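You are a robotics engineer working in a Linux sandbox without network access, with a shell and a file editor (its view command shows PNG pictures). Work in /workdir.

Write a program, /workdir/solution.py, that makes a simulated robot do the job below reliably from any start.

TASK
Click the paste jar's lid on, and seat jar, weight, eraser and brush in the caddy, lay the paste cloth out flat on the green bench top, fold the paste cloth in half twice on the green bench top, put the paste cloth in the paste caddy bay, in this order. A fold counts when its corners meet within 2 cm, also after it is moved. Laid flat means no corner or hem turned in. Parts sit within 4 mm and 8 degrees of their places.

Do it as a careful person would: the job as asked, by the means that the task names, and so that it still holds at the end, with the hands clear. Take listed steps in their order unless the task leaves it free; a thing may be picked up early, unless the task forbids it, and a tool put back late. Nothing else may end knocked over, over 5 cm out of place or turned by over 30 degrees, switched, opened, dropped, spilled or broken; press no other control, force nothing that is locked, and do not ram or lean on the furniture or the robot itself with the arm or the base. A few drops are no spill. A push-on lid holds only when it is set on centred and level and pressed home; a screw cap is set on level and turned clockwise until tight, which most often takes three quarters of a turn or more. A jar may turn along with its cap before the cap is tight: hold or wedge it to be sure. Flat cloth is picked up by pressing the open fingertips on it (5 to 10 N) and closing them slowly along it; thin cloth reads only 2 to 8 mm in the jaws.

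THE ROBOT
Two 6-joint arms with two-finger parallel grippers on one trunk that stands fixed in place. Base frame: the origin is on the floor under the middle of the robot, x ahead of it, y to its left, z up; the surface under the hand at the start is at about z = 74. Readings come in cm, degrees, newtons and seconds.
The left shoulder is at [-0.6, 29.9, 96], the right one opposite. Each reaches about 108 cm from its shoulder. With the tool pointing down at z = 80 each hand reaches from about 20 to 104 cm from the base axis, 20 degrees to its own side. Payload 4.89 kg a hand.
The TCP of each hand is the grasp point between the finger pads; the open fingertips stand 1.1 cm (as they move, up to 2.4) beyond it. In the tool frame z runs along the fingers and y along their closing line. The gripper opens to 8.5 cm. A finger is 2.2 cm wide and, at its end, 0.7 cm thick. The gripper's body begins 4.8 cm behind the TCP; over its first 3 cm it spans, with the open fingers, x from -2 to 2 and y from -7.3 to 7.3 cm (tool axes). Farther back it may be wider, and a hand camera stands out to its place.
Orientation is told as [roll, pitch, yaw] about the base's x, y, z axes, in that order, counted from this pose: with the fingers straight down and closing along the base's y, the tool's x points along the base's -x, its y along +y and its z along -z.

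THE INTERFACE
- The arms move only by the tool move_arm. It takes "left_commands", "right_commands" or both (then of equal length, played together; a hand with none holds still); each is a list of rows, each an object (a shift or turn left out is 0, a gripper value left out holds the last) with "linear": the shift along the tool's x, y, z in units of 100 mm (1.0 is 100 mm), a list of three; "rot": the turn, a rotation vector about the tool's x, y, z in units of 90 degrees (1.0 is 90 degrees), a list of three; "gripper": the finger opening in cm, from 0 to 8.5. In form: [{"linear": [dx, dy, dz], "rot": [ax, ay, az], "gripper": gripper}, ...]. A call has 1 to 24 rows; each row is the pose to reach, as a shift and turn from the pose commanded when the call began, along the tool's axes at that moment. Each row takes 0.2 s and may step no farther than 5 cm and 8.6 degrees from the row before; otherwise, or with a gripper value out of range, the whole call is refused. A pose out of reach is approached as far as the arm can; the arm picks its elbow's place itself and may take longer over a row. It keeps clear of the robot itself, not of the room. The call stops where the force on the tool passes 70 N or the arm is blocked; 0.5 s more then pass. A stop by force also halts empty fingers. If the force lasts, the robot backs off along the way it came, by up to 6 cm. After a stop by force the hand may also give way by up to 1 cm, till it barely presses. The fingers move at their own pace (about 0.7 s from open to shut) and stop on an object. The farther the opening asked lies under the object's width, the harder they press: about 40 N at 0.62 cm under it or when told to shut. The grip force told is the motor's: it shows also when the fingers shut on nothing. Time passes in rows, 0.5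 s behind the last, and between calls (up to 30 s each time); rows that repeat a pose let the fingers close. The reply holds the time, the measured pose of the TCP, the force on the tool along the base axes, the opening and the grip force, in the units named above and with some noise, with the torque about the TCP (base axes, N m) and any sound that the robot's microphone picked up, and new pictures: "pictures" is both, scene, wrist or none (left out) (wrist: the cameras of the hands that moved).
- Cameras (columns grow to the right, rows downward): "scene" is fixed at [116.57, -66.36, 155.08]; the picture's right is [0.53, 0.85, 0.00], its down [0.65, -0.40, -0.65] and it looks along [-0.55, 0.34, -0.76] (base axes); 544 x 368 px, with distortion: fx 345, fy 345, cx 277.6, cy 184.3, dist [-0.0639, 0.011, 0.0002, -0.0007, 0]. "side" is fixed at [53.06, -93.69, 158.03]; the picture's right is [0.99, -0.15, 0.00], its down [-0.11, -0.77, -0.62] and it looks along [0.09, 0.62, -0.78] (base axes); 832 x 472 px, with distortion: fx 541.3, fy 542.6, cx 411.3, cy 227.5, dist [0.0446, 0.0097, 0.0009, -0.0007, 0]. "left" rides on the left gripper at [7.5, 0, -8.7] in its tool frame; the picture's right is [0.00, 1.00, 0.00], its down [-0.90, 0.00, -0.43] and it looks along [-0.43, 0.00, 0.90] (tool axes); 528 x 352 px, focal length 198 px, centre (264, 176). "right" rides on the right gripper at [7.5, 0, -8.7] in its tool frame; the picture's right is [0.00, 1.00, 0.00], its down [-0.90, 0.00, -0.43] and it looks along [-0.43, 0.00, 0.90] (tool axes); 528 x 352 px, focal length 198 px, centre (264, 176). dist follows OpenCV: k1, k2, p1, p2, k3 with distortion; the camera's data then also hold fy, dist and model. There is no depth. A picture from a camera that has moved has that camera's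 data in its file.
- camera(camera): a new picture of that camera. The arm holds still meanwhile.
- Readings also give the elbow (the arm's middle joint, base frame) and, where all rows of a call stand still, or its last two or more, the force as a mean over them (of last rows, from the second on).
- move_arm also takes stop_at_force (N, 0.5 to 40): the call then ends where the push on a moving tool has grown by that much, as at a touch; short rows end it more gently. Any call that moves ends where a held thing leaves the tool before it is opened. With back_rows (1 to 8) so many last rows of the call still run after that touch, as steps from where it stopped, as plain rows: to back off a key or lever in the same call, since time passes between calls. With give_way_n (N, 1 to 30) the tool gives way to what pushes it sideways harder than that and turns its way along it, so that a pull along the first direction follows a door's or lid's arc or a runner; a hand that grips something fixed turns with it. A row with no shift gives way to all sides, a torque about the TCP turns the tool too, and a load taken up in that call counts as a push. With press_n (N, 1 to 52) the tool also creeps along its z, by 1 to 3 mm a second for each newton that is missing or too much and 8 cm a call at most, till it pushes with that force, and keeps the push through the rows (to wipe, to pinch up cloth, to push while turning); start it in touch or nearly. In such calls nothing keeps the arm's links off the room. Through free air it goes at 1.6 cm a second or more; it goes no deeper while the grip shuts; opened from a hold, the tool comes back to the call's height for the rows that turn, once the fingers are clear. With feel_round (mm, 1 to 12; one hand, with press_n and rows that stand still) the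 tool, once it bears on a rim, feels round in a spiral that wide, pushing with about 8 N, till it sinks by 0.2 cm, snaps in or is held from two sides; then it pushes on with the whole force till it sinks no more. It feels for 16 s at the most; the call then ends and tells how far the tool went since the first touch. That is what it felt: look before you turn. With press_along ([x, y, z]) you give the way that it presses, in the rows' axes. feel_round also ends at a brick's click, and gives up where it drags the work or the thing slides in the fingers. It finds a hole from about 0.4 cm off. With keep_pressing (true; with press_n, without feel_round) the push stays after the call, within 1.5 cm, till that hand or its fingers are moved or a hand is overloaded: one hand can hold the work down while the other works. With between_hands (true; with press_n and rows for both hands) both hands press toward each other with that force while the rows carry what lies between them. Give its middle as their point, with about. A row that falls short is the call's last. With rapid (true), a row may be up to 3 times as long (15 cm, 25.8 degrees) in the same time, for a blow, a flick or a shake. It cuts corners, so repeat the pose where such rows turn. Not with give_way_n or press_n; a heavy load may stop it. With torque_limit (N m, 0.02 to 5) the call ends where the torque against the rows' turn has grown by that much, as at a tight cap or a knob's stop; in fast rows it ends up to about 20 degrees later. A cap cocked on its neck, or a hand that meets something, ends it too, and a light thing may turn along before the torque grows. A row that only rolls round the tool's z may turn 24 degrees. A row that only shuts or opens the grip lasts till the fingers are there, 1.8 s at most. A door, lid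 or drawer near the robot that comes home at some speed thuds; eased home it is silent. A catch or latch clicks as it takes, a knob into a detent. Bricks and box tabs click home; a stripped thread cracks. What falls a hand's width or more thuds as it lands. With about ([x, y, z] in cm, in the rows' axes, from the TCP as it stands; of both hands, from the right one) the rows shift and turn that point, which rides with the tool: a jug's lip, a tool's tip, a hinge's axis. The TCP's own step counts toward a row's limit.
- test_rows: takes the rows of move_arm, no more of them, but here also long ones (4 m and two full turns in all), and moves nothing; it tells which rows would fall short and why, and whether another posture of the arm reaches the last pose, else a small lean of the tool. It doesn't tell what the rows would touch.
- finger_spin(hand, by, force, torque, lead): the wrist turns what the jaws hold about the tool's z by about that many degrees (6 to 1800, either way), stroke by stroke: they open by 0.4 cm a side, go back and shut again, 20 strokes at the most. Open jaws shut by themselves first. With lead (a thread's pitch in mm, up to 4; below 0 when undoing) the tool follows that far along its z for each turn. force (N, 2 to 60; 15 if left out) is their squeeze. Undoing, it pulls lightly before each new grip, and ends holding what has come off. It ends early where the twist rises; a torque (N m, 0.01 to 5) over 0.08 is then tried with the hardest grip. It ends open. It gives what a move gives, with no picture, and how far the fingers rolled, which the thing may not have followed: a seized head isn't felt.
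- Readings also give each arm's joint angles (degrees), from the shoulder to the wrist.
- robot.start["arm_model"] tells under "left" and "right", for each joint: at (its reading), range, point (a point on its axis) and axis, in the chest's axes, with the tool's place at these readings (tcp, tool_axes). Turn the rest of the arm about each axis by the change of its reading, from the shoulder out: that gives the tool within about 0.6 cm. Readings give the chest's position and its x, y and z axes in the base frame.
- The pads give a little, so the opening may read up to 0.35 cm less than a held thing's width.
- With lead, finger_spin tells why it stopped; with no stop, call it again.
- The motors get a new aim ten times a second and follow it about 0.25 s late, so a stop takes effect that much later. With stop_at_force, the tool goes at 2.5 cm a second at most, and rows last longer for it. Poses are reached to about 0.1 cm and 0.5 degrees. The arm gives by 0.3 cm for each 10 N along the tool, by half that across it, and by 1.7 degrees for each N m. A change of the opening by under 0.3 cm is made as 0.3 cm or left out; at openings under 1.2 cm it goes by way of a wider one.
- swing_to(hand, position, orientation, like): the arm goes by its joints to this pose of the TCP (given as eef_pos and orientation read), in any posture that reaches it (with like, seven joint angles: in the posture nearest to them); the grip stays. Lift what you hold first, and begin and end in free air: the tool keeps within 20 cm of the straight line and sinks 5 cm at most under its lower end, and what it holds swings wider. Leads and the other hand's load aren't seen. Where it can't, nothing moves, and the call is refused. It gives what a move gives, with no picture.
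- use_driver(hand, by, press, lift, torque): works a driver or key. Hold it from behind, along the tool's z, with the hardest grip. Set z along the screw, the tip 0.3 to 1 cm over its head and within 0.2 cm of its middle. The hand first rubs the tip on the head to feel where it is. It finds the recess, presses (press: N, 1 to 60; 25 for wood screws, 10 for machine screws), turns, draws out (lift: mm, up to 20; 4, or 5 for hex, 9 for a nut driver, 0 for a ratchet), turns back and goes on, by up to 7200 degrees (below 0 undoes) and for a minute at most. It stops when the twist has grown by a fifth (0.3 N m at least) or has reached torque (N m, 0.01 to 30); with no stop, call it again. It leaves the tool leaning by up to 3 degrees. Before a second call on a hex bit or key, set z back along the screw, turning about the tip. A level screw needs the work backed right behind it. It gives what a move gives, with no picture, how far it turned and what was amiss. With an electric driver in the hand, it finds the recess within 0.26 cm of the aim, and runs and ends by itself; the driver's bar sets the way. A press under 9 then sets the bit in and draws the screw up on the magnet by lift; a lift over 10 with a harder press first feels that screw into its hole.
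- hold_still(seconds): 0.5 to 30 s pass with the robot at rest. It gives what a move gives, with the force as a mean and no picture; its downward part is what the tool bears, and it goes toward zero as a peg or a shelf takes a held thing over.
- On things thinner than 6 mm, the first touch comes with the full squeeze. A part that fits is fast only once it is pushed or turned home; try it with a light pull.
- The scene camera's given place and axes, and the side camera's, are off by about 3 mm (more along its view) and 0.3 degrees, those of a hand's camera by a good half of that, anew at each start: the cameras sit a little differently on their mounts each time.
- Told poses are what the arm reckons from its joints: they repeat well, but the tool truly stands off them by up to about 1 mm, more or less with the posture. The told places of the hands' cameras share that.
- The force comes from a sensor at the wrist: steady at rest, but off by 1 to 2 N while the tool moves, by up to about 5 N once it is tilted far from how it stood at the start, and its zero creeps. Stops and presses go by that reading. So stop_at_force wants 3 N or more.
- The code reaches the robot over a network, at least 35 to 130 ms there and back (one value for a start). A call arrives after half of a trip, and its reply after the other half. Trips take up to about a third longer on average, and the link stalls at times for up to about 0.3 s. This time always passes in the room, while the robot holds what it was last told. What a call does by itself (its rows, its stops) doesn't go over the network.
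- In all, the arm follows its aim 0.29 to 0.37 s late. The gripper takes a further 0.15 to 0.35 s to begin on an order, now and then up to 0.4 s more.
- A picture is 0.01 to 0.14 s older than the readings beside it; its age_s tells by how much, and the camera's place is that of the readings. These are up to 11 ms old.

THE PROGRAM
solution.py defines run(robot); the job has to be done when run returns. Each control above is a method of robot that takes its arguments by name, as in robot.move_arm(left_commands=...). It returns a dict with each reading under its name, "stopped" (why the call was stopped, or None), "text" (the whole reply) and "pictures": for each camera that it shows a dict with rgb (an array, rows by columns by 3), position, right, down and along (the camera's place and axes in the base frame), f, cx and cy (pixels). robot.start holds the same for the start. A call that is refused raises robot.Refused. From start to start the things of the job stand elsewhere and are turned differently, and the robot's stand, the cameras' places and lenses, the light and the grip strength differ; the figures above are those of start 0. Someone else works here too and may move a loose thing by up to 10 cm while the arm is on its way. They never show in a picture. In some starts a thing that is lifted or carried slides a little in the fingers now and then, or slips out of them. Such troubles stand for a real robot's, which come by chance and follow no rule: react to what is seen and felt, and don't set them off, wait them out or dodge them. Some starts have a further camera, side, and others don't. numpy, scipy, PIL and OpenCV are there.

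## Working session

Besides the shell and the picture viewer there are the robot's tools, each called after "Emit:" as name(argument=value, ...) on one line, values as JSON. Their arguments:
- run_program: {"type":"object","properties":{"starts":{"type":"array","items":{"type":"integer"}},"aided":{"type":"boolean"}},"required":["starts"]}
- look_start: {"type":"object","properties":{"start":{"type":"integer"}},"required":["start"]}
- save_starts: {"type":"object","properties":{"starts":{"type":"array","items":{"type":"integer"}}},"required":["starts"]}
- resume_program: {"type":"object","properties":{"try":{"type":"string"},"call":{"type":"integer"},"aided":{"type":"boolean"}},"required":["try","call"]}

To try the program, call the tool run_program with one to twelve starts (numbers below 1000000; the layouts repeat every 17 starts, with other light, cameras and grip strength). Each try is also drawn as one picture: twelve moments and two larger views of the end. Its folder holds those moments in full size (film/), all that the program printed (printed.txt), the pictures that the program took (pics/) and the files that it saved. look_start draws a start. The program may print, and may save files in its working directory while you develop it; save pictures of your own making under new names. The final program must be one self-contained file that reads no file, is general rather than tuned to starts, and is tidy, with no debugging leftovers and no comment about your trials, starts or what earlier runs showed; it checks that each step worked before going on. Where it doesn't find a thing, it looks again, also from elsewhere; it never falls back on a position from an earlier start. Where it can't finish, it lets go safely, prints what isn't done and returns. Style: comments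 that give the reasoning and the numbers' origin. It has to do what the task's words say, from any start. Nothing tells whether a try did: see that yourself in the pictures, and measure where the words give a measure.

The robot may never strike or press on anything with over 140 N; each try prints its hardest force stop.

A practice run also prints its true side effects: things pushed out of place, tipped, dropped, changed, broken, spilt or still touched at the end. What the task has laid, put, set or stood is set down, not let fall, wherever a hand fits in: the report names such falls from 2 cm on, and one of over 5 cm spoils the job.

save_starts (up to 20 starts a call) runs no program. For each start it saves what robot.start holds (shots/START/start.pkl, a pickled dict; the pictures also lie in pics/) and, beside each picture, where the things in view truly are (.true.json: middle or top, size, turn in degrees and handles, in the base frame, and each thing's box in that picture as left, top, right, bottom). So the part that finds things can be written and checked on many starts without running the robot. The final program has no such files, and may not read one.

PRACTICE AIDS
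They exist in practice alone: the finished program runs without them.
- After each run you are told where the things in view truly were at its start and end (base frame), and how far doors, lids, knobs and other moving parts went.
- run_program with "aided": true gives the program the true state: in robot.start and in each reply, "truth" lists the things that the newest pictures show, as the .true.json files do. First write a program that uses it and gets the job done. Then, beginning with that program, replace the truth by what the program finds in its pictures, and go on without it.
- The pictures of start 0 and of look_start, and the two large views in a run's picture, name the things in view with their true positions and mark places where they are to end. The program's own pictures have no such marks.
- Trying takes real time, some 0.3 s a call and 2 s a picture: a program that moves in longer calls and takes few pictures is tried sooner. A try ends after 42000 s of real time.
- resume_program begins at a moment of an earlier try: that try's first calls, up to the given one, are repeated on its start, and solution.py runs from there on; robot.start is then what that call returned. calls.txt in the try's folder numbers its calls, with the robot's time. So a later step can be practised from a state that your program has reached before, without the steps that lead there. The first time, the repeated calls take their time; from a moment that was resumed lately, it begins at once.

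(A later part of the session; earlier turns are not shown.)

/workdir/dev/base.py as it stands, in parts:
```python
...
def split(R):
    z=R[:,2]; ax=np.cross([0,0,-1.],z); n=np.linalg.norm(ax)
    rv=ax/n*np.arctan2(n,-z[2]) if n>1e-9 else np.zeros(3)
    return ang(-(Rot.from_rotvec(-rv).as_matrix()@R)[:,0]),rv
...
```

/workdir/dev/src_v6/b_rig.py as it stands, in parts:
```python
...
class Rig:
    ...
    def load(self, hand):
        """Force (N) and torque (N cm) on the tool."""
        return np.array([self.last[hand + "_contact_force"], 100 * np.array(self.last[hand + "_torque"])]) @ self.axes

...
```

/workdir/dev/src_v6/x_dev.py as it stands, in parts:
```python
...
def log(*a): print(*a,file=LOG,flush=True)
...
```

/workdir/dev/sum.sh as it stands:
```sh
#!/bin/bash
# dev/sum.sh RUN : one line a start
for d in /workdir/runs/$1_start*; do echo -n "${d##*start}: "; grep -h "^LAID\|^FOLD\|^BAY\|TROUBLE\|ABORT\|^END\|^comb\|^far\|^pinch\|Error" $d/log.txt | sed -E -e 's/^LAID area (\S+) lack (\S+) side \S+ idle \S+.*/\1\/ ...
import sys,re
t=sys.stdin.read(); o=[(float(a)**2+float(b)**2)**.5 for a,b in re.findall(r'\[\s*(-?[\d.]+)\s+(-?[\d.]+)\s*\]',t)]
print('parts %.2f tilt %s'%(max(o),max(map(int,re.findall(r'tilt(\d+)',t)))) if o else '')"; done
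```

Emit:
run_program(starts=[432,433,434,435,436,437,438,439,440,441,442,443], aided=true)

```text
start 432: the program ran to its end; ended at 568 s after 374 calls; force stops 0; side effects: none; picture: runs/033_start432/film.png
truly, at the start (base frame, cm): paste jar middle [85.5, -9.5, 76.4], turned -24.0 degrees; brass weight middle [73.1, -29.3, 76.1], turned -139.0 degrees; eraser middle [59.8, -43.3, 75.4], turned -147.0 degrees; paste brush middle [64.1, -25.0, 74.6], turned -32.0 degrees; jar lid middle [68.6, -38.6, 74.6], turned -93.0 degrees; paste cloth middle [73.7, -52.9, 75.7], its own corners [[69.2, -49.0, 75.4], [63.6, -46.4, 77.8], [74.8, -67.5, 74.5], [84.7, -55.4, 74.5]], 47% lying open; green bench top top [70.0, -68.6, 74.0], turned -135.0 degrees; paste caddy bay top [99.1, -28.2, 74.8], turned -135.0 degrees; letter m block middle [58.5, -68.4, 76.0], turned -135.0 degrees; type spacer middle [55.1, -71.8, 75.8], turned -135.0 degrees; letter k block middle [61.9, -65.0, 76.0], turned -135.0 degrees; letter e block middle [58.5, -75.2, 76.0], turned -135.0 degrees; letter r block middle [61.9, -71.8, 76.0], turned -135.0 degrees; letter o block middle [65.3, -68.4, 76.0], turned -135.0 degrees; type board middle [61.9, -71.8, 74.6], turned -135.0 degrees
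truly, at the end (base frame, cm): paste jar middle [94.0, -42.9, 77.2], turned -41.0 degrees; brass weight middle [84.1, -33.0, 76.9], turned -132.0 degrees; eraser middle [88.9, -37.8, 76.2], turned -135.0 degrees; paste brush middle [85.6, -41.8, 76.8], turned -136.0 degrees; jar lid middle [94.0, -42.9, 79.5], turned -43.0 degrees; paste cloth middle [97.8, -28.5, 75.4], its own corners [[99.5, -20.0, 75.0], [99.9, -20.5, 75.2], [99.5, -20.2, 75.3], [99.3, -20.0, 74.9]], 26% lying open; green bench top top [70.0, -68.6, 74.0], turned -135.0 degrees; paste caddy bay top [99.1, -28.2, 74.8], turned -135.0 degrees; type spacer middle [55.1, -71.8, 75.8], turned -135.0 degrees; letter m block middle [58.5, -68.4, 76.0], turned -135.0 degrees; type chase middle [45.3, -84.1, 75.5], turned -135.0 degrees; letter e block middle [58.5, -75.2, 76.0], turned -135.0 degrees; letter k block middle [61.9, -65.0, 76.0], turned -135.0 degrees; letter r block middle [61.9, -71.8, 76.0], turned -135.0 degrees; type board middle [61.9, -71.8, 74.6], turned -135.0 degrees; letter o block middle [65.3, -68.4, 76.0], turned -135.0 degrees
truly, parts that move: second right window handle turns from 0 (shut) to 90 (open) degrees: 0 at the start, 0 to 0 on the way, 0 at the end

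start 433: the program ran to its end; ended at 554 s after 376 calls; force stops 0; side effects: none; picture: runs/033_start433/film.png
truly, at the start (base frame, cm): paste jar middle [87.0, -18.0, 76.4], turned -37.0 degrees; brass weight middle [75.4, -17.1, 76.1], turned 174.0 degrees; eraser middle [59.2, -37.0, 75.4], turned -107.0 degrees; paste brush middle [63.8, -23.7, 74.6], turned 113.0 degrees; jar lid middle [71.7, -29.1, 74.6], turned 7.0 degrees; paste cloth middle [73.4, -58.8, 75.9], its own corners [[73.5, -50.9, 74.5], [61.7, -60.0, 74.5], [67.9, -64.5, 76.8], [80.7, -62.1, 74.5]], 39% lying open; green bench top top [66.5, -72.1, 74.0], turned -135.0 degrees; paste caddy bay top [95.5, -31.7, 74.8], turned -135.0 degrees; letter k block middle [58.3, -68.5, 76.0], turned -135.0 degrees; letter m block middle [54.9, -71.9, 76.0], turned -135.0 degrees; drip tray middle [70.9, -56.0, 74.9], turned -130.0 degrees; type spacer middle [51.5, -75.3, 75.8], turned -135.0 degrees; letter o block middle [61.7, -71.9, 76.0], turned -135.0 degrees; letter r block middle [58.3, -75.3, 76.0], turned -135.0 degrees; type board middle [58.3, -75.3, 74.6], turned -135.0 degrees; letter e block middle [54.9, -78.7, 76.0], turned -135.0 degrees
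truly, at the end (base frame, cm): paste jar middle [90.6, -46.5, 77.2], turned -25.0 degrees; brass weight middle [80.6, -36.5, 76.9], turned 163.0 degrees; eraser middle [85.5, -41.5, 76.2], turned -135.0 degrees; paste brush middle [82.1, -45.3, 76.8], turned -136.0 degrees; jar lid middle [90.6, -46.5, 79.5], turned 37.0 degrees; paste cloth middle [95.3, -31.9, 75.3], its own corners [[95.4, -24.0, 75.4], [95.7, -23.9, 75.3], [96.0, -23.2, 75.1], [95.5, -22.9, 74.9]], 27% lying open; green bench top top [66.5, -72.1, 74.0], turned -135.0 degrees; paste caddy bay top [95.5, -31.8, 74.8], turned -135.0 degrees; type spacer middle [51.5, -75.3, 75.8], turned -135.0 degrees; letter m block middle [54.9, -71.9, 76.0], turned -135.0 degrees; letter e block middle [54.9, -78.7, 76.0], turned -135.0 degrees; type chase middle [41.8, -87.6, 75.5], turned -135.0 degrees; letter k block middle [58.3, -68.5, 76.0], turned -135.0 degrees; letter r block middle [58.3, -75.3, 76.0], turned -135.0 degrees; type board middle [58.3, -75.3, 74.6], turned -135.0 degrees; letter o block middle [61.7, -71.9, 76.0], turned -135.0 degrees
truly, parts that move: second right window handle turns from 0 (shut) to 90 (open) degrees: 0 at the start, 0 to 0 on the way, 0 at the end

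start 434: the program ran to its end; ended at 497 s after 351 calls; force stops 0; side effects: none; picture: runs/033_start434/film.png
truly, at the start (base frame, cm): paste jar middle [76.3, -28.4, 76.4], turned -100.0 degrees; brass weight middle [72.1, -13.9, 76.1], turned -80.0 degrees; eraser middle [61.6, -41.5, 75.4], turned -149.0 degrees; paste brush middle [68.0, -26.6, 74.6], turned -38.0 degrees; jar lid middle [50.8, -42.9, 74.6], turned -5.0 degrees; paste cloth middle [69.2, -62.0, 76.1], its own corners [[69.8, -54.3, 74.5], [58.3, -63.8, 74.5], [63.3, -65.2, 78.3], [76.5, -64.0, 74.1]], 35% lying open; green bench top top [62.9, -75.7, 74.0], turned -135.0 degrees; paste caddy bay top [92.0, -35.3, 74.8], turned -135.0 degrees; letter k block middle [54.8, -72.1, 76.0], turned -135.0 degrees; letter m block middle [51.4, -75.4, 76.0], turned -135.0 degrees; drip tray middle [66.2, -58.6, 74.9], turned -139.0 degrees
truly, at the end (base frame, cm): paste jar middle [87.0, -50.0, 77.2], turned -90.0 degrees; brass weight middle [77.1, -40.1, 76.9], turned -94.0 degrees; eraser middle [81.9, -45.0, 76.2], turned -135.0 degrees; paste brush middle [78.5, -48.5, 76.8], turned -134.0 degrees; jar lid middle [87.0, -50.0, 79.5], turned 31.0 degrees; paste cloth middle [91.5, -35.8, 75.4], its own corners [[92.6, -27.6, 75.2], [92.4, -27.1, 75.1], [91.9, -27.4, 75.6], [93.1, -27.8, 75.2]], 27% lying open; green bench top top [62.9, -75.7, 74.0], turned -135.0 degrees; paste caddy bay top [92.0, -35.3, 74.8], turned -135.0 degrees; type spacer middle [48.0, -78.8, 75.8], turned -135.0 degrees; letter m block middle [51.4, -75.4, 76.0], turned -135.0 degrees; letter k block middle [54.8, -72.1, 76.0], turned -135.0 degrees; letter e block middle [51.4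, -82.2, 76.0], turned -135.0 degrees; type chase middle [38.3, -91.1, 75.5], turned -135.0 degrees; type board middle [54.8, -78.8, 74.6], turned -135.0 degrees; letter o block middle [58.2, -75.4, 76.0], turned -135.0 degrees; letter t block middle [54.8, -85.6, 76.0], turned -135.0 degrees
truly, parts that move: second right window handle turns from 0 (shut) to 90 (open) degrees: 0 at the start, 0 to 0 on the way, 0 at the end

start 435: the program ran to its end; ended at 701 s after 545 calls; force stops 0; side effects: none; picture: runs/033_start435/film.png
truly, at the start (base frame, cm): paste jar middle [66.9, 55.5, 76.4], turned 16.0 degrees; brass weight middle [72.8, 30.0, 76.1], turned -96.0 degrees; eraser middle [63.0, 14.8, 75.4], turned -52.0 degrees; paste brush middle [62.8, 39.8, 74.6], turned -15.0 degrees; jar lid middle [70.3, 42.2, 74.6], turned -100.0 degrees; paste cloth middle [92.5, 15.0, 76.0], its own corners [[86.8, 21.4, 74.5], [85.4, 6.1, 74.5], [92.4, 7.1, 76.4], [100.4, 20.2, 74.1]], 37% lying open; green bench top top [98.0, 1.0, 74.0], turned -90.0 degrees; paste caddy bay top [90.0, 50.1, 74.8], turned -90.0 degrees; second right window handle middle [63.6, 77.8, 117.7], turned to 0.0 degrees (shut 0.0, open 90.0); letter k block middle [89.7, -2.2, 76.0], turned -90.0 degrees
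truly, at the end (base frame, cm): paste jar middle [96.9, 36.1, 77.2], turned -18.0 degrees; brass weight middle [82.8, 36.1, 76.9], turned -101.0 degrees; eraser middle [89.7, 36.1, 76.2], turned -90.0 degrees; paste brush middle [90.1, 31.0, 76.8], turned -90.0 degrees; jar lid middle [96.9, 36.1, 79.5], turned -136.0 degrees; paste cloth middle [90.0, 49.0, 75.5], its own corners [[85.7, 56.2, 75.4], [84.7, 56.0, 74.9], [84.6, 55.4, 76.0], [85.1, 55.5, 75.7]], 27% lying open; green bench top top [98.0, 1.0, 74.0], turned -90.0 degrees; paste caddy bay top [90.0, 50.1, 74.8], turned -90.0 degrees
truly, parts that move: second right window handle turns from 0 (shut) to 90 (open) degrees: 0 at the start, 0 to 0 on the way, 0 at the end

start 436: the program ran to its end; ended at 612 s after 394 calls; force stops 0; side effects: none; picture: runs/033_start436/film.png
truly, at the start (base frame, cm): paste jar middle [78.1, 46.5, 76.4], turned 8.0 degrees; brass weight middle [77.4, 13.6, 76.1], turned -84.0 degrees; eraser middle [78.0, 54.3, 75.4], turned 62.0 degrees; paste brush middle [72.6, 29.0, 74.6], turned 178.0 degrees; jar lid middle [79.2, 28.6, 74.6], turned -168.0 degrees; paste cloth middle [97.9, 9.7, 75.9], its own corners [[92.8, 16.7, 74.5], [91.2, 1.0, 74.5], [97.6, 1.7, 77.3], [104.6, 14.0, 74.1]], 37% lying open; green bench top top [103.0, -4.0, 74.0], turned -90.0 degrees; paste caddy bay top [95.0, 45.1, 74.8], turned -90.0 degrees; second right window handle middle [68.6, 72.8, 117.7], turned to 0.0 degrees (shut 0.0, open 90.0)
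truly, at the end (base frame, cm): paste jar middle [101.7, 31.2, 77.2], turned -43.0 degrees; brass weight middle [87.8, 31.1, 76.9], turned -80.0 degrees; eraser middle [94.6, 31.2, 76.2], turned 90.0 degrees; paste brush middle [95.1, 26.1, 76.8], turned -90.0 degrees; jar lid middle [101.7, 31.2, 79.5], turned 145.0 degrees; paste cloth middle [95.2, 44.5, 75.5], its own corners [[89.3, 50.6, 75.2], [90.1, 51.2, 75.0], [89.9, 50.9, 74.9], [89.6, 50.6, 75.4]], 26% lying open; green bench top top [103.0, -4.0, 74.0], turned -90.0 degrees; paste caddy bay top [95.0, 45.1, 74.8], turned -90.0 degrees
truly, parts that move: second right window handle turns from 0 (shut) to 90 (open) degrees: 0 at the start, 0 to 0 on the way, 0 at the end

start 437: the program ran to its end; ended at 558 s after 354 calls; force stops 0; side effects: none; picture: runs/033_start437/film.png
truly, at the start (base frame, cm): paste jar middle [51.1, -40.9, 76.4], turned -26.0 degrees; brass weight middle [60.2, -32.2, 76.1], turned 35.0 degrees; eraser middle [62.9, -41.2, 75.4], turned 179.0 degrees; paste brush middle [78.3, -19.6, 74.6], turned -8.0 degrees; jar lid middle [72.9, -31.5, 74.6], turned 154.0 degrees; paste cloth middle [65.8, -65.5, 75.9], its own corners [[66.1, -57.5, 74.5], [54.5, -67.2, 74.5], [59.7, -70.9, 76.0], [72.8, -68.0, 75.5]], 38% lying open; green bench top top [59.4, -79.2, 74.0], turned -135.0 degrees; paste caddy bay top [88.5, -38.8, 74.8], turned -135.0 degrees; drip tray middle [62.6, -63.9, 74.9], turned -133.0 degrees; letter k block middle [51.3, -75.6, 76.0], turned -135.0 degrees; letter m block middle [47.9, -79.0, 76.0], turned -135.0 degrees; letter o block middle [54.7, -79.0, 76.0], turned -135.0 degrees; type spacer middle [44.5, -82.4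, 75.8], turned -135.0 degrees
truly, at the end (base frame, cm): paste jar middle [83.5, -53.4, 77.2], turned -19.0 degrees; brass weight middle [73.6, -43.6, 76.9], turned 51.0 degrees; eraser middle [78.4, -48.5, 76.2], turned -135.0 degrees; paste brush middle [75.0, -52.3, 76.8], turned -135.0 degrees; jar lid middle [83.5, -53.4, 79.5], turned -124.0 degrees; paste cloth middle [88.6, -38.9, 76.0], its own corners [[88.7, -31.0, 74.9], [88.9, -30.7, 75.2], [88.6, -30.6, 75.1], [88.9, -30.9, 75.0]], 24% lying open; green bench top top [59.4, -79.2, 74.0], turned -135.0 degrees; paste caddy bay top [88.5, -38.8, 74.8], turned -135.0 degrees; type spacer middle [44.5, -82.4, 75.8], turned -135.0 degrees; letter m block middle [47.9, -79.0, 76.0], turned -135.0 degrees; letter k block middle [51.3, -75.6, 76.0], turned -135.0 degrees; letter e block middle [47.9, -85.8, 76.0], turned -135.0 degrees; type chase middle [34.7, -94.7, 75.5], turned -135.0 degrees; letter r block middle [51.3, -82.4, 76.0], turned -135.0 degrees; type board middle [51.3, -82.4, 74.6], turned -135.0 degrees; letter o block middle [54.7, -79.0, 76.0], turned -135.0 degrees
truly, parts that move: second right window handle turns from 0 (shut) to 90 (open) degrees: 0 at the start, 0 to 0 on the way, 0 at the end

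start 438: the program ran to its end; ended at 621 s after 426 calls; force stops 0; side effects: none; picture: runs/033_start438/film.png
truly, at the start (base frame, cm): paste jar middle [80.0, -23.2, 76.4], turned 95.0 degrees; brass weight middle [85.5, -15.2, 76.1], turned 151.0 degrees; eraser middle [62.9, -43.8, 75.4], turned 127.0 degrees; paste brush middle [63.9, -27.1, 74.6], turned -82.0 degrees; jar lid middle [53.7, -48.5, 74.6], turned 41.0 degrees; paste cloth middle [73.3, -58.7, 75.9], its own corners [[73.5, -51.1, 74.5], [61.7, -60.0, 74.5], [67.6, -64.3, 76.8], [81.4, -61.6, 74.5]], 39% lying open; green bench top top [66.5, -72.1, 74.0], turned -135.0 degrees; paste caddy bay top [95.5, -31.7, 74.8], turned -135.0 degrees; letter k block middle [58.3, -68.5, 76.0], turned -135.0 degrees; letter m block middle [54.9, -71.9, 76.0], turned -135.0 degrees; second right window handle middle [96.4, 6.6, 117.7], turned to 0.0 degrees (shut 0.0, open 90.0); drip tray middle [71.3, -55.8, 74.9], turned -131.0 degrees; type spacer middle [51.5, -75.3, 75.8], turned -135.0 degrees; letter o block middle [61.7, -71.9, 76.0], turned -135.0 degrees
truly, at the end (base frame, cm): paste jar middle [90.6, -46.5, 77.2], turned 92.0 degrees; brass weight middle [80.7, -36.5, 76.9], turned 140.0 degrees; eraser middle [85.5, -41.4, 76.2], turned -135.0 degrees; paste brush middle [82.1, -45.3, 76.8], turned -135.0 degrees; jar lid middle [90.6, -46.5, 79.5], turned 83.0 degrees; paste cloth middle [95.3, -32.0, 75.7], its own corners [[96.1, -24.6, 74.9], [95.9, -23.8, 75.2], [95.3, -23.7, 75.2], [96.4, -23.9, 74.9]], 26% lying open; green bench top top [66.5, -72.1, 74.0], turned -135.0 degrees; paste caddy bay top [95.5, -31.7, 74.8], turned -135.0 degrees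; type spacer middle [51.5, -75.3, 75.8], turned -135.0 degrees; letter m block middle [54.9, -71.9, 76.0], turned -135.0 degrees; type chase middle [41.8, -87.6, 75.5], turned -135.0 degrees; letter e block middle [54.9, -78.7, 76.0], turned -135.0 degrees; letter k block middle [58.3, -68.5, 76.0], turned -135.0 degrees; letter r block middle [58.3, -75.3, 76.0], turned -135.0 degrees; type board middle [58.3, -75.3, 74.6], turned -135.0 degrees; letter o block middle [61.7, -71.9, 76.0], turned -135.0 degrees
truly, parts that move: second right window handle turns from 0 (shut) to 90 (open) degrees: 0 at the start, 0 to 0 on the way, 0 at the end

start 439: the program ran to its end; ended at 255 s after 185 calls; force stops 0; side effects: paste jar on the floor; paste lid on the floor; picture: runs/033_start439/film.png
truly, at the start (base frame, cm): paste jar middle [58.2, -46.9, 76.4], turned -7.0 degrees; brass weight middle [62.4, -30.0, 76.1], turned 18.0 degrees; eraser middle [66.0, -37.4, 75.4], turned -73.0 degrees; paste brush middle [81.1, -20.5, 74.6], turned 120.0 degrees; jar lid middle [71.3, -19.4, 74.6], turned 39.0 degrees; paste cloth middle [64.8, -65.1, 76.0], its own corners [[61.7, -59.6, 74.5], [53.5, -66.4, 74.5], [59.9, -73.1, 74.5], [73.9, -66.6, 74.5]], 39% lying open; green bench top top [59.4, -79.2, 74.0], turned -135.0 degrees; paste caddy bay top [88.5, -38.8, 74.8], turned -135.0 degrees; letter k block middle [51.3, -75.6, 76.0], turned -135.0 degrees; drip tray middle [64.0, -65.6, 74.9], turned -134.0 degrees; letter m block middle [47.9, -79.0, 76.0], turned -135.0 degrees; letter o block middle [54.7, -79.0, 76.0], turned -135.0 degrees; letter r block middle [51.3, -82.4, 76.0], turned -135.0 degrees; second right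 window handle middle [89.4, -0.5, 117.7], turned to 0.0 degrees (shut 0.0, open 90.0); type spacer middle [44.5, -82.4, 75.8], turned -135.0 degrees; type board middle [51.3, -82.4, 74.6], turned -135.0 degrees
truly, at the end (base frame, cm): paste jar middle [35.1, -22.9, 2.5], turned -43.0 degrees; brass weight middle [62.4, -30.0, 76.1], turned 18.0 degrees; eraser middle [66.0, -37.4, 75.4], turned -73.0 degrees; paste brush middle [81.1, -20.5, 74.6], turned 120.0 degrees; jar lid middle [33.5, -24.6, 2.6], turned -41.0 degrees; paste cloth middle [64.8, -65.1, 76.0], its own corners [[61.7, -59.6, 74.5], [53.5, -66.4, 74.5], [59.9, -73.1, 74.5], [73.9, -66.6, 74.5]], 39% lying open; green bench top top [59.4, -79.2, 74.0], turned -135.0 degrees; paste caddy bay top [88.5, -38.8, 74.8], turned -135.0 degrees; type spacer middle [44.5, -82.4, 75.8], turned -135.0 degrees; letter m block middle [47.9, -79.0, 76.0], turned -135.0 degrees; letter e block middle [47.9, -85.8, 76.0], turned -135.0 degrees; letter k block middle [51.3, -75.6, 76.0], turned -135.0 degrees; type chase middle [34.7, -94.7, 75.5], turned -135.0 degrees; letter r block middle [51.3, -82.4, 76.0], turned -135.0 degrees; type board middle [51.3, -82.4, 74.6], turned -135.0 degrees; letter o block middle [54.7, -79.0, 76.0], turned -135.0 degrees
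truly, parts that move: second right window handle turns from 0 (shut) to 90 (open) degrees: 0 at the start, 0 to 0 on the way, 0 at the end; second right window sash turns from 0 (shut) to 80 (open) degrees: 0 at the start, 0 to 0 on the way, 0 at the end
Stopped, as the jar was not found. Not done: seat the jar; seat the weight; seat the eraser; seat the brush; lay the cloth out, fold it twice and put it in the bay.

start 440: the program ran to its end; ended at 1201 s after 631 calls; force stops 0; side effects: none; picture: runs/033_start440/film.png
truly, at the start (base frame, cm): paste jar middle [66.3, 44.8, 76.4], turned -174.0 degrees; brass weight middle [78.0, 15.2, 76.1], turned -62.0 degrees; eraser middle [71.7, -2.8, 75.4], turned 136.0 degrees; paste brush middle [61.9, 27.6, 74.6], turned -2.0 degrees; jar lid middle [69.9, 22.4, 74.6], turned 123.0 degrees; paste cloth middle [91.8, 5.2, 75.8], its own corners [[84.5, 9.8, 74.8], [80.9, -1.9, 74.1], [96.3, -4.4, 75.3], [100.3, 7.9, 74.5]], 46% lying open; green bench top top [98.0, -9.0, 74.0], turned -90.0 degrees; paste caddy bay top [90.0, 40.1, 74.8], turned -90.0 degrees; second right window handle middle [63.6, 67.8, 117.7], turned to 0.0 degrees (shut 0.0, open 90.0); paste caddy middle [90.0, 35.0, 75.7], turned -90.0 degrees; letter k block middle [89.7, -12.2, 76.0], turned -90.0 degrees; letter m block middle [89.7, -17.0, 76.0], turned -90.0 degrees
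truly, at the end (base frame, cm): paste jar middle [96.9, 26.1, 77.2], turned 161.0 degrees; brass weight middle [82.9, 26.1, 76.9], turned -88.0 degrees; eraser middle [89.7, 26.2, 76.2], turned 90.0 degrees; paste brush middle [90.1, 21.1, 76.8], turned -90.0 degrees; jar lid middle [96.9, 26.1, 79.5], turned 100.0 degrees; paste cloth middle [63.5, 7.1, 74.2], its own corners [[57.2, -9.5, 72.7], [78.5, 2.5, 74.1], [65.4, 24.6, 74.1], [67.4, 12.4, 74.1]], 72% lying open; green bench top top [98.0, -9.0, 74.0], turned -90.0 degrees; paste caddy bay top [90.0, 40.1, 74.8], turned -90.0 degrees; letter k block middle [89.7, -12.2, 76.0], turned -90.0 degrees; letter m block middle [89.7, -17.0, 76.0], turned -90.0 degrees; type spacer middle [89.7, -21.8, 75.8], turned -90.0 degrees; drip tray middle [97.8, 5.1, 74.9], turned -82.0 degrees; letter o block middle [94.5, -12.2, 76.0], turned -90.0 degrees; letter r block middle [94.5, -17.0, 76.0], turned -90.0 degrees; type board middle [94.5, -17.0, 74.6], turned -90.0 degrees
truly, parts that move: second right window handle turns from 0 (shut) to 90 (open) degrees: 0 at the start, 0 to 0 on the way, 0 at the end

start 441: the program ran to its end; ended at 592 s after 357 calls; force stops 0; side effects: none; picture: runs/033_start441/film.png
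truly, at the start (base frame, cm): paste jar middle [90.1, -8.5, 76.4], turned -155.0 degrees; brass weight middle [58.4, -33.6, 76.1], turned -109.0 degrees; eraser middle [82.1, -23.3, 75.4], turned -100.0 degrees; paste brush middle [52.9, -46.3, 74.6], turned -68.0 degrees; jar lid middle [66.1, -27.9, 74.6], turned -102.0 degrees; paste cloth middle [73.7, -58.9, 75.8], its own corners [[73.4, -51.1, 74.5], [61.7, -60.1, 74.5], [75.1, -71.2, 77.0], [81.1, -61.4, 74.1]], 44% lying open; green bench top top [66.5, -72.1, 74.0], turned -135.0 degrees; paste caddy bay top [95.5, -31.7, 74.8], turned -135.0 degrees; letter k block middle [58.3, -68.5, 76.0], turned -135.0 degrees; letter m block middle [54.9, -71.9, 76.0], turned -135.0 degrees; drip tray middle [68.9, -55.4, 74.9], turned -133.0 degrees; type spacer middle [51.5, -75.3, 75.8], turned -135.0 degrees; letter o block middle [61.7, -71.9, 76.0], turned -135.0 degrees; letter r block middle [58.3, -75.3, 76.0], turned -135.0 degrees; type board middle [58.3, -75.3, 74.6], turned -135.0 degrees; letter e block middle [54.9, -78.7, 76.0], turned -135.0 degrees
truly, at the end (base frame, cm): paste jar middle [90.6, -46.5, 77.2], turned -173.0 degrees; brass weight middle [80.6, -36.5, 76.9], turned -107.0 degrees; eraser middle [85.6, -41.4, 76.2], turned -135.0 degrees; paste brush middle [82.1, -45.1, 76.8], turned -134.0 degrees; jar lid middle [90.6, -46.5, 79.5], turned -98.0 degrees; paste cloth middle [94.7, -31.5, 75.2], its own corners [[95.9, -23.1, 75.1], [95.8, -23.0, 74.9], [95.0, -23.3, 75.5], [95.1, -22.9, 75.3]], 27% lying open; green bench top top [66.5, -72.1, 74.0], turned -135.0 degrees; paste caddy bay top [95.5, -31.8, 74.8], turned -135.0 degrees; type spacer middle [51.5, -75.3,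 75.8], turned -135.0 degrees; letter m block middle [54.9, -71.9, 76.0], turned -135.0 degrees; letter e block middle [54.9, -78.7, 76.0], turned -135.0 degrees; type chase middle [41.8, -87.6, 75.5], turned -135.0 degrees; letter k block middle [58.3, -68.5, 76.0], turned -135.0 degrees; letter r block middle [58.3, -75.3, 76.0], turned -135.0 degrees; type board middle [58.3, -75.3, 74.6], turned -135.0 degrees; letter o block middle [61.7, -71.9, 76.0], turned -135.0 degrees
truly, parts that move: second right window handle turns from 0 (shut) to 90 (open) degrees: 0 at the start, 0 to 0 on the way, 0 at the end

start 442: the program ran to its end; ended at 893 s after 525 calls; force stops 0; side effects: none; picture: runs/033_start442/film.png
truly, at the start (base frame, cm): paste jar middle [76.4, -13.6, 76.4], turned 132.0 degrees; brass weight middle [75.6, -24.3, 76.1], turned -46.0 degrees; eraser middle [51.8, -52.8, 75.4], turned -99.0 degrees; paste brush middle [63.8, -26.1, 74.6], turned 152.0 degrees; jar lid middle [72.1, -30.5, 74.6], turned 140.0 degrees; paste cloth middle [65.7, -66.0, 75.9], its own corners [[66.5, -56.8, 74.5], [54.5, -67.3, 74.5], [59.5, -71.2, 76.0], [73.5, -69.7, 74.1]], 38% lying open; green bench top top [59.4, -79.2, 74.0], turned -135.0 degrees; paste caddy bay top [88.5, -38.8, 74.8], turned -135.0 degrees; drip tray middle [62.7, -63.1, 74.9], turned -133.0 degrees; letter k block middle [51.3, -75.6, 76.0], turned -135.0 degrees; letter o block middle [54.7, -79.0, 76.0], turned -135.0 degrees; letter m block middle [47.9, -79.0, 76.0], turned -135.0 degrees; second right window handle middle [89.4, -0.5, 117.7], turned to 0.0 degrees (shut 0.0, open 90.0); letter r block middle [51.3, -82.4, 76.0], turned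 -135.0 degrees; type board middle [51.3, -82.4, 74.6], turned -135.0 degrees; type spacer middle [44.5, -82.4, 75.8], turned -135.0 degrees
truly, at the end (base frame, cm): paste jar middle [83.5, -53.6, 77.2], turned 109.0 degrees; brass weight middle [73.6, -43.6, 76.9], turned -48.0 degrees; eraser middle [78.3, -48.5, 76.2], turned -135.0 degrees; paste brush middle [75.0, -52.4, 76.8], turned -136.0 degrees; jar lid middle [83.5, -53.6, 79.5], turned 129.0 degrees; paste cloth middle [46.3, -47.7, 73.6], its own corners [[46.4, -65.5, 74.1], [30.5, -48.3, 71.6], [48.4, -32.1, 69.3], [63.8, -47.1, 74.3]], 88% lying open; green bench top top [59.4, -79.2, 74.0], turned -135.0 degrees; paste caddy bay top [88.5, -38.8, 74.8], turned -135.0 degrees; type spacer middle [44.5, -82.4, 75.8], turned -135.0 degrees; letter m block middle [47.9, -79.0, 76.0], turned -135.0 degrees; letter e block middle [47.9, -85.8, 76.0], turned -135.0 degrees; letter k block middle [51.3, -75.6, 76.0], turned -135.0 degrees; type chase middle [34.7, -94.7, 75.5], turned -135.0 degrees; letter r block middle [51.3, -82.4, 76.0], turned -135.0 degrees; type board middle [51.3, -82.4, 74.6], turned -135.0 degrees; letter o block middle [54.7, -79.0, 76.0], turned -135.0 degrees
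truly, parts that move: second right window handle turns from 0 (shut) to 90 (open) degrees: 0 at the start, 0 to 0 on the way, 0 at the end
Stopped, as the left hand could not get where it was needed. Not done: lay the cloth out, fold it twice and put it in the bay.

start 443: the program ran to its end; ended at 595 s after 344 calls; force stops 0; side effects: none; picture: runs/033_start443/film.png
truly, at the start (base frame, cm): paste jar middle [73.3, 22.2, 76.4], turned -110.0 degrees; brass weight middle [73.2, 1.2, 76.1], turned 59.0 degrees; eraser middle [66.6, 31.8, 75.4], turned 1.0 degrees; paste brush middle [72.5, 45.3, 74.6], turned 152.0 degrees; jar lid middle [69.0, 12.6, 74.6], turned -31.0 degrees; paste cloth middle [92.9, 4.8, 76.0], its own corners [[87.1, 11.6, 74.5], [86.0, -3.9, 74.5], [94.3, -4.8, 76.6], [101.4, 8.6, 74.1]], 38% lying open; green bench top top [98.0, -9.0, 74.0], turned -90.0 degrees; paste caddy bay top [90.0, 40.1, 74.8], turned -90.0 degrees; second right window handle middle [63.6, 67.8, 117.7], turned to 0.0 degrees (shut 0.0, open 90.0); letter m block middle [89.7, -17.0, 76.0], turned -90.0 degrees; letter k block middle [89.7, -12.2, 76.0], turned -90.0 degrees; type spacer middle [89.7, -21.8, 75.8], turned -90.0 degrees
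truly, at the end (base frame, cm): paste jar middle [96.8, 26.2, 77.2], turned -120.0 degrees; brass weight middle [82.8, 26.1, 76.9], turned 61.0 degrees; eraser middle [89.6, 26.1, 76.2], turned -90.0 degrees; paste brush middle [90.1, 21.0, 76.8], turned -90.0 degrees; jar lid middle [96.8, 26.2, 79.5], turned -42.0 degrees; paste cloth middle [90.5, 40.2, 75.7], its own corners [[83.9, 44.7, 76.1], [84.4, 45.1, 76.1], [84.3, 46.1, 75.7], [85.3, 46.5, 75.2]], 26% lying open; green bench top top [98.0, -9.0, 74.0], turned -90.0 degrees; paste caddy bay top [90.0, 40.1, 74.8], turned -90.0 degrees; second right window handle middle [63.6, 67.8, 117.7], turned to 0.0 degrees (shut 0.0, open 90.0)
truly, parts that move: second right window handle turns from 0 (shut) to 90 (open) degrees: 0 at the start, 0 to 0 on the way, 0 at the end
```

```bash
cd /workdir; dev/sum.sh 033 | sed -E 's/ +if s.last.*limit/ LIMIT/' | cut -c1-900
```

```text
432: 0.50/11.3 P0.31 0.76/5.0 C 0.94/1.6 T 0.86/2.3 1.07/-0.1 F1[13. 26.] F2=0.5 BAY=0.8 end 568.4 parts 0.15 tilt 0
433: 0.34/8.3 P0.29 0.84/5.3 T 0.87/2.7 1.07/0.2 F1[13.3 26.4] F2=0.9 BAY=1.2 end 553.5 parts 0.17 tilt 0
434: 0.25/8.7 P0.28 0.96/4.2 T 0.87/2.5 1.07/-0.1 F1[13.2 26.4] F2=0.5 BAY=1.3 end 497.1 parts 0.30 tilt 0
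435: 0.39/8.1 P0.32 0.76/5.1 C 0.83/3.6 T 0.84/4.8 1.05/3.5 T 0.85/5.0 1.05/3.8 C 1.08/0.5 F1[13.3 26.5] F2=2.0 BAY=1.5 end 700.7 parts 0.10 tilt 0
436: !the weight did not go into its place 0.41/8.0 P0.33 0.47/16.5 C 0.94/1.4 C 1.07/-0.1 F1[13. 26.] F2=1.0 BAY=1.0 end 611.6 parts 0.15 tilt 0
437: !the weight was missed 0.39/8.8 P0.23 0.99/3.7 T 0.86/2.2 1.06/0.3 F1[13.  25.8] F2=0.8 BAY=0.5 end 558.1 parts 0.11 tilt 0
438: !the eraser did not go into its place !the brush did not go into its place 0.43/8.0 P0.23 0.88/3.1 T 0.87/2.4 1.07/0.1 F1[13. 26.] F2=1.1 BAY=1.2 end 620.4 parts 0.20 tilt 0
439: !the held thing left the tool !the held thing left the tool !the jar was not found !the jar was not found !the jar was not found !the jar was not found ABORT the jar was not found end 254.7 
440: 0.49/8.8 P0.36 0.33/10.0 P0.52 0.47/13.7 C 0.54/10.8 C 0.81/8.2 !the cloth does not slide as it should 0.67/10.0 C 0.83/8.0 T 0.85/2.9 0.97/6.4 !the cloth does not slide as it should 0.85/10.1 !the cloth does not slide as it should 0.65/10.3 !the cloth does not slide as it should 0.76/9.1 !the cloth does not slide as it should 0.74/10.3 P0.28 0.49/16.1 !the cloth does not slide as it should 0.50/10.9 C 0.43/10.8 P0.32 0.50/11.0 !the cloth does not slide as it should 0.39/9.3 P0.4 0.31/11.3 P0.44 0.41/15.1 C 0.77/11.0 !the cloth does not slide as it should 0.61/7.1 !the cloth does not slide as it should 0.74/11.2 LIMIT end 1200.5 
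441: 0.48/8.1 P0.31 0.95/4.2 T 0.86/2.4 1.07/0.1 F1[13.4 26.5] F2=1.1 BAY=1.0 end 591.5 parts 0.23 tilt 60
442: 0.37/9.0 P0.27 0.77/5.2 C 0.82/3.4 T 0.85/5.1 1.06/3.4 T 0.87/3.5 1.07/1.5 C !the left hand could not get where it was needed 1.07/0.4 T 0.87/2.6 1.08/0.5 !the left hand could not get where it was needed 0.55/6.2 C !the left hand could not get where it was needed 0.42/7.8 C 0.61/5.4 T 0.89/2.4 1.08/0.5 !the left hand could not get where it was needed !the left hand could not get where it was needed ABORT the left hand could not get where it was needed end 892.6 
443: !the weight was missed 0.41/7.4 P0.3 0.72/4.4 C 0.82/3.7 T 0.86/2.5 1.08/0.1 F1[13.  26.2] F2=2.2 BAY=2.5 end 595.0 parts 0.13 tilt 0
```

```bash
cd /workdir; echo == 439; sed -n 3,30p runs/033_start439/log.txt | cut -c1-120 | grep -v "seek again" | head -22; for s in 436 438; do echo == $s; grep -B4 "did not go" runs/033_start$s/log.txt | cut -c1-100; done; echo == 441; grep -A12 "took brush" runs/033_start441/log.txt | cut -c1-100 | head -12;  echo == 442; grep -B3 "TROUBLE" runs/033_start442/log.txt | cut -c1-230 | grep -v "^LAID\|level" | head -24
```

```text
== 439
frame [-0.06  0.1 ] 0.05 [-84.  -1.] [-24. -61.]
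saw lid q0.88 [ 0.02 -0.07] 
took lid 5.16 hold 45 0 -5
saw jar q0.91 [-0.14 -0.04] 
  down 0.24 [-0.1  0.6  2. ] [-0.1  0.1  2.4]
  touch 0.23 [-0.6  0.2  7.5] [-0.2 -1.6] [0.1 0.1 2.4]
  NOTE 56.6 heard: snap
  pressed -0.08 True
saw jar q0.92 [-0.03 -0.  ] 
took jar 5.16 hold 30 0 7
  STOP 77.7 stopped in row 5 (right hand): the held thing left the tool; the commanded pose is now the measured 
TROUBLE stopped in row 5 (right hand): the held thing left the tool
postures [0.52, 0.89] [-30.49  -6.75] z73.1 tilt88
took jar 4.92 hold 240 -15 0
stand_up t 120.8 right [  5.9 -24.7  77.7] 0 [60.  0.] F [2.4, -6.1, 1.9] w 4.92
postures [0.93, 0.68] [-32.11 -10.78] z74.0 tilt0
saw jar q0.93 [ 0.02 -0.05] 
took jar 5.13 hold 30 0 7
  STOP 142.9 stopped in row 4 (right hand): the held thing left the tool; the commanded pose is now the measured 
TROUBLE stopped in row 4 (right hand): the held thing left the tool
  NOTE 144.9 heard: thud
TROUBLE the jar was not found
== 436
took weight 3.92 hold 345 0 -352
saw caddy q0.93 [-0.01 -0.04] -0.1
  down 0.52 [ 0.8 -0.1  0.4] [-0.14  0.07] z74.8 tilt2
  touch 0.51 [-1.4 -0.1  7. ] [-2.1 -1.1] [-0.04  0.07] z74.8 tilt1
TROUBLE the weight did not go into its place
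== 438
took eraser 2.89 hold 353 0 180
saw caddy q0.78 [-0.05  0.23] 0.3
  down 1.56 [ 0.4 -0.6  0.8] [0.13 0.11] z76.0 tilt0
  touch 1.56 [-1.4 -1.8  6.8] [1.  3.5] [0.13 0.11] z76.0 tilt0
TROUBLE the eraser did not go into its place
--
  down 0.04 [0.2 0.5 0.1] [0.07 0.08] z76.2 tilt1
SET brush [0.07 0.08] z76.2 tilt0
saw brush q0.00 [0.16 0.14] 0.1
took brush 1.48 hold 0 0 0
TROUBLE the brush did not go into its place
== 441
took brush 1.48 hold 66 0 0
slip -0.0
saw caddy q0.62 [-0.18 -0.02] 0.1
  down 0.5 [ 0.5  0.2 -0.8] [-0.07 -0.06] z76.8 tilt30
  touch -0.34 [ 0.7 -1.   7.4] [-6.6  0.5] [0.   0.01] z76.0 tilt30
SET brush [-0.07 -0.06] z75.9 tilt30
saw brush q0.00 [-0.06  0.13] -0.9
saw tray q0.47 [-0.01 -0.03] -0.4
tray t 209.2 right [ 19.9 -28.   77.2] 91 [-0. -0.] F [-0.2, 0.2, 0.0] w 0.28
saw tray q0.47 [-0.12 -0.04] -0.1
LAID area 0.48 lack 8.1 side 19.0 idle 0 | [[39.8 -29.1 0.5] [37.9 -43.8 0.5] [55.2 -42.1 3.1] [51.9
pinch t 238.2 right [ 40.6 -40.3  79.4] 144 [0. 0.] F [0.0, -0.5, -1.2] w 0.31
== 442
bite [('r', -45, [-1.0, 1.0, 8.0], 0.15), ('l', -22.5, [-2.0, 1.0, 3.0], 0.19)]
comb 21.5
  NOTE 501.5 left hand out of reach, approached as far as the arm can: row 4 (row 4: the arm would meet the other arm; short by 1.8 cm and 4.0 degrees)
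TROUBLE the left hand could not get where it was needed
--
half [  3.6 -22.9] True [  4.4 -48.8] True | [[4.8 -48.8 0.1] [10.7 -46.8 5.1] [9.5 -23.0 6.1] [3.9 -23.5 0.1]] 0.59 6.6
down | [[4.8 -48.8 0.1] [5.9 -46.9 1.4] [4.3 -23.0 2.6] [3.8 -23.5 0.1]] 0.51 2.9
  NOTE 642.0 left hand out of reach, approached as far as the arm can: row 3 (row 3: the arm would meet the other arm; short by 1.8 cm and 0.0 degrees)
TROUBLE the left hand could not get where it was needed
--
bite [('r', -45, [-1.0, 2.0, 4.0], 0.23), ('l', -22.5, [-3.0, 0.0, 3.0], 0.23)]
comb 21.5
  NOTE 695.6 left hand out of reach, approached as far as the arm can: row 5 (row 5: the arm would meet the other arm; short by 0.6 cm and 1.0 degrees)
TROUBLE the left hand could not get where it was needed
--
  aims 1.5 {'right': -40, 'left': -40} right hand would fall short: row 7, 8, 9 (row 7: the arm would meet the robot's body; short by 0.4 cm and 0.0 degrees; another posture of the arm reaches the la
  aims 1.5 {'right': -40, 'left': -50} right hand would fall short: row 8, 9 (row 8: the arm would meet the robot's body; short by 3.6 cm and 0.0 degrees; another posture of the arm reaches the last 
  NOTE 853.8 left hand out of reach, approached as far as the arm can: row 11 (row 11: the arm would meet the other arm; short by 1.6 cm and 0.0 degrees)
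TROUBLE the left hand could not get where it was needed
  NOTE 857.7 left hand out of reach, approached as far as the arm can: row 1 (row 1: the arm would meet the other arm; short by 1.7 cm and 5.0 degrees)
  NOTE 858.6 left hand out of reach, approached as far as the arm can: row 1 (row 1: the arm would meet the other arm; short by 1.7 cm and 5.0 degrees)
TROUBLE the left hand could not get where it was needed
```

```bash
cd /workdir; python3 - <<'EOF'
import glob,re,pickle,numpy as np
np.set_printoptions(suppress=True,precision=1,linewidth=170,legacy='1.25')
def C(l): return np.array([[float(x) for x in r.split()] for r in re.findall(r'\[([-\d. ]+)\]',l.split('|')[1][l.split('|')[1].index('[['):])])
for f in sorted(glob.glob('runs/03[23]_*/log.txt')):
    L=open(f).read().split('\n'); out=''
    i=max([k for k,l in enumerate(L) if l.startswith('FOLD1')],default=None)
    if i is None: continue
    c=C(L[i]); up=None
    d=[l for l in L[:i] if l.startswith('down')][-1]; z=C(d); top=np.argsort(-z[:,2])[:2]; bot=np.argsort(-z[:,2])[2:]
    top=top[np.argsort(z[top,1])]; bot=bot[np.argsort(z[bot,1])]
    out+='F1 R%s L%s'%((c[top[0]]-c[bot[0]])[:2],(c[top[1]]-c[bot[1]])[:2])
    for tag in ('OVER','FOLD2','BAY'):
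        l=[l for l in L[i:] if l.startswith(tag)]
        if l:
            q=C(l[0]); out+=' | %s R%s L%s'%(tag[:2],(q[top[0]]-q[bot[0]])[:2],(q[top[1]]-q[bot[1]])[:2])
            if tag!='OVER': out+=' x%s'%((q[top[0]]+q[bot[0]]-q[top[1]]-q[bot[1]])[:2]/2)
    b=[re.findall(r'0\.\d+(?=\))',l) for l in L[i:] if l.startswith('bite')]
    print(f[14:17],re.sub(r'\s+',' ',out).replace('[ ','['),[x[0] for x in b if x][:3])
for f in sorted(glob.glob('runs/03[23]_*/p*caddy_brush*')):
    p=pickle.load(open(f,'rb')); t=p['truth']['paste brush']
    if t['tilt']>2 or p['hand'][2]<1.42: print(f[5:24],t['tilt'],t['foot_top_z'],p['hand'][2])
EOF
```

```text
420 F1 R[0. -0.1] L[-0.6 0.3] | OV R[0. 0.1] L[-0.5 0.3] | FO R[-0.6 -0.1] L[-0.4 0.4] x[-0.8 0.6] | BA R[-0.8 0. ] L[0. 1.3] x[-0.6 0.7] ['0.24', '0.32']
421 F1 R[0.3 0.3] L[-0.3 -0.3] | OV R[0.3 0.2] L[-0.3 0. ] | FO R[-0.2 -0.7] L[-0.3 0. ] x[-0.5 -0.3] ['0.25', '0.21', '0.32']
422 F1 R[0.1 0.1] L[0.1 0.2] | OV R[0.1 0.1] L[0.1 0.1] | FO R[0.2 0. ] L[0.2 0.2] x[-0.2 -0.2] | BA R[0.2 0.4] L[0.2 0.4] x[0. -0.2] ['0.25', '0.39']
423 F1 R[-0.1 0.1] L[-0.2 0. ] | OV R[-0.2 0.1] L[-0.2 0. ] | FO R[0.2 0.1] L[-0.2 0.1] x[0. -0.1] | BA R[0.5 0.2] L[0.2 0.1] x[0.3 -0.1] ['0.23', '0.44']
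424 F1 R[0.1 0.3] L[0.3 0.1] | OV R[0.2 0.2] L[0.4 0.2] | FO R[0.3 -0.3] L[0.3 0.1] x[-0.1 0.1] | BA R[0.3 0.1] L[0.7 0.2] x[0.5 0.2] ['0.22', '0.41']
425 F1 R[0.6 -0.5] L[-0.4 -0.4] | OV R[0.3 -0.8] L[-0.4 -0.3] | FO R[0.3 -0.1] L[-0.5 -0.2] x[-0.7 -0.3] | BA R[0.4 0.3] L[0.2 -0.3] x[0. -0.3] ['0.25', '0.35']
426 F1 R[-0.6 -0.1] L[-0.1 0.2] | OV R[-0.5 0.1] L[0. 0.2] | FO R[-0.2 0.1] L[0. 0.2] x[0. 0.2] | BA R[0.2 0.1] L[0.5 0.4] x[0.4 0.2] ['0.24', '0.41']
427 F1 R[-0.1 -0.2] L[0.2 0.2] | OV R[-0.2 -0.1] L[0.3 0.1] | FO R[0.2 0.4] L[0.3 0.1] x[0.2 -0.4] | BA R[0.3 0.6] L[0. 0.1] x[0.6 -0.2] ['0.25', '0.43']
428 F1 R[-0.4 0.2] L[-0.1 0. ] | OV R[-0.3 0.3] L[-0.1 0. ] | FO R[0.3 0. ] L[0. 0.1] x[-0.3 0.1] | BA R[0.7 0.2] L[0.2 0.1] x[-0.1 -0.2] ['0.24', '0.41']
429 F1 R[-0.3 0.1] L[-0.4 0.5] | OV R[-0.2 0.3] L[-0.2 0.5] | FO R[-0.7 -0.3] L[-0.1 0.6] x[-0.3 0.6] | BA R[-0.5 -0.2] L[-0.2 0.5] x[-0.2 0.5] ['0.24', '0.36']
430 F1 R[0.2 0.2] L[-0.1 0. ] | OV R[0.2 0.1] L[-0.1 0. ] | FO R[-0.3 -0.1] L[-0.1 0.1] x[0.1 -0.1] | BA R[-0.4 -0.2] L[0.2 0.2] x[0.8 0.6] ['0.24', '0.39']
431 F1 R[0.2 0.2] L[0.2 0.3] | OV R[0.2 0.2] L[0.2 0.4] | FO R[0.2 -0.3] L[0.4 0.2] x[0.6 0.9] | BA R[0.5 -0.2] L[0.3 0. ] x[0.5 0.6] ['0.24', '0.41']
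432 F1 R[0.1 0.4] L[0. 0.1] | OV R[0.2 0.4] L[0. 0.2] | FO R[0.1 -0.3] L[0.1 0.1] x[-0.3 -0.3] | BA R[0.5 0.1] L[0.1 0.2] x[0.5 -0.1] ['0.25', '0.4']
433 F1 R[-0.3 0.1] L[0.5 0.2] | OV R[-0.3 0.1] L[0.6 0.3] | FO R[0. 0.] L[0.6 0.2] x[-0.2 -0.6] | BA R[0.1 0.3] L[0.5 0.2] x[0.5 -0.8] ['0.24', '0.4']
434 F1 R[-0.3 0. ] L[0.1 -0.1] | OV R[-0.2 0. ] L[0.1 -0.2] | FO R[0. 0.1] L[0. -0.2] x[0. 0.2] | BA R[1.2 0.6] L[0.5 -0.2] x[0.1 -0.2] ['0.25', '0.33']
435 F1 R[0.1 0.2] L[-0.2 0.2] | OV R[0.1 0.2] L[0. 0.2] | FO R[0. -0.3] L[0.2 0.2] x[-1.2 0.1] | BA R[0.5 0.1] L[1. 0.2] x[-0.3 -0.7] ['0.24', '0.32']
436 F1 R[0.2 0.1] L[0. 0.1] | OV R[0.1 -0.1] L[0.1 0.1] | FO R[-0.4 -0.1] L[0.2 0.1] x[-0.6 -0.3] | BA R[-0.3 0. ] L[0.2 0.3] x[-0.6 -0.5] ['0.22', '0.44']
437 F1 R[0.1 0.2] L[-0.2 0.1] | OV R[0.1 0.3] L[-0.1 0.1] | FO R[-0.5 -0.2] L[-0.1 0.2] x[-0.3 0.4] | BA R[-0.3 -0.2] L[0.1 0.2] x[-0.3 0.2] ['0.23', '0.44']
438 F1 R[-0.4 0.2] L[0. 0.3] | OV R[-0.2 0.4] L[0. 0.2] | FO R[-0.6 -0.3] L[0.2 0.3] x[-0.6 0.3] | BA R[-0.5 -0.3] L[-0.2 0.7] x[-0.8 -0.1] ['0.23', '0.39']
441 F1 R[-0.3 -0.2] L[0.2 -0.1] | OV R[-0.3 -0.1] L[0.2 -0.1] | FO R[-0.5 0.2] L[0.2 -0.1] x[-0.8 -0.3] | BA R[-0.2 0.4] L[0.1 0. ] x[-0.6 -0.6] ['0.25', '0.28', '0.39']
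443 F1 R[-0.2 0.3] L[0.2 0.4] | OV R[-0.2 0.3] L[0.2 0.3] | FO R[-0.9 -0.4] L[0.3 0.2] x[-1.3 -0.8] | BA R[-0.5 -0.4] L[1. 0.4] x[-0.7 -1.4] ['0.22', '0.33']
032_start423/p043_c 5 [87.1, 89.6] 1.48
032_start426/p038_c 9 [87.0, 89.7] 1.5
032_start427/p038_c 4 [87.1, 89.5] 1.49
032_start428/p038_c 4 [87.0, 89.6] 1.5
033_start432/p038_c 5 [87.2, 88.8] 1.49
033_start434/p038_c 12 [87.4, 89.0] 1.45
033_start436/p044_c 11 [86.4, 90.8] 1.48
033_start438/p055_c 7 [87.2, 88.7] 1.48
033_start440/p038_c 4 [87.1, 89.6] 1.48
033_start441/p038_c 30 [87.5, 89.5] 1.29
033_start443/p042_c 4 [87.1, 89.6] 1.48
```

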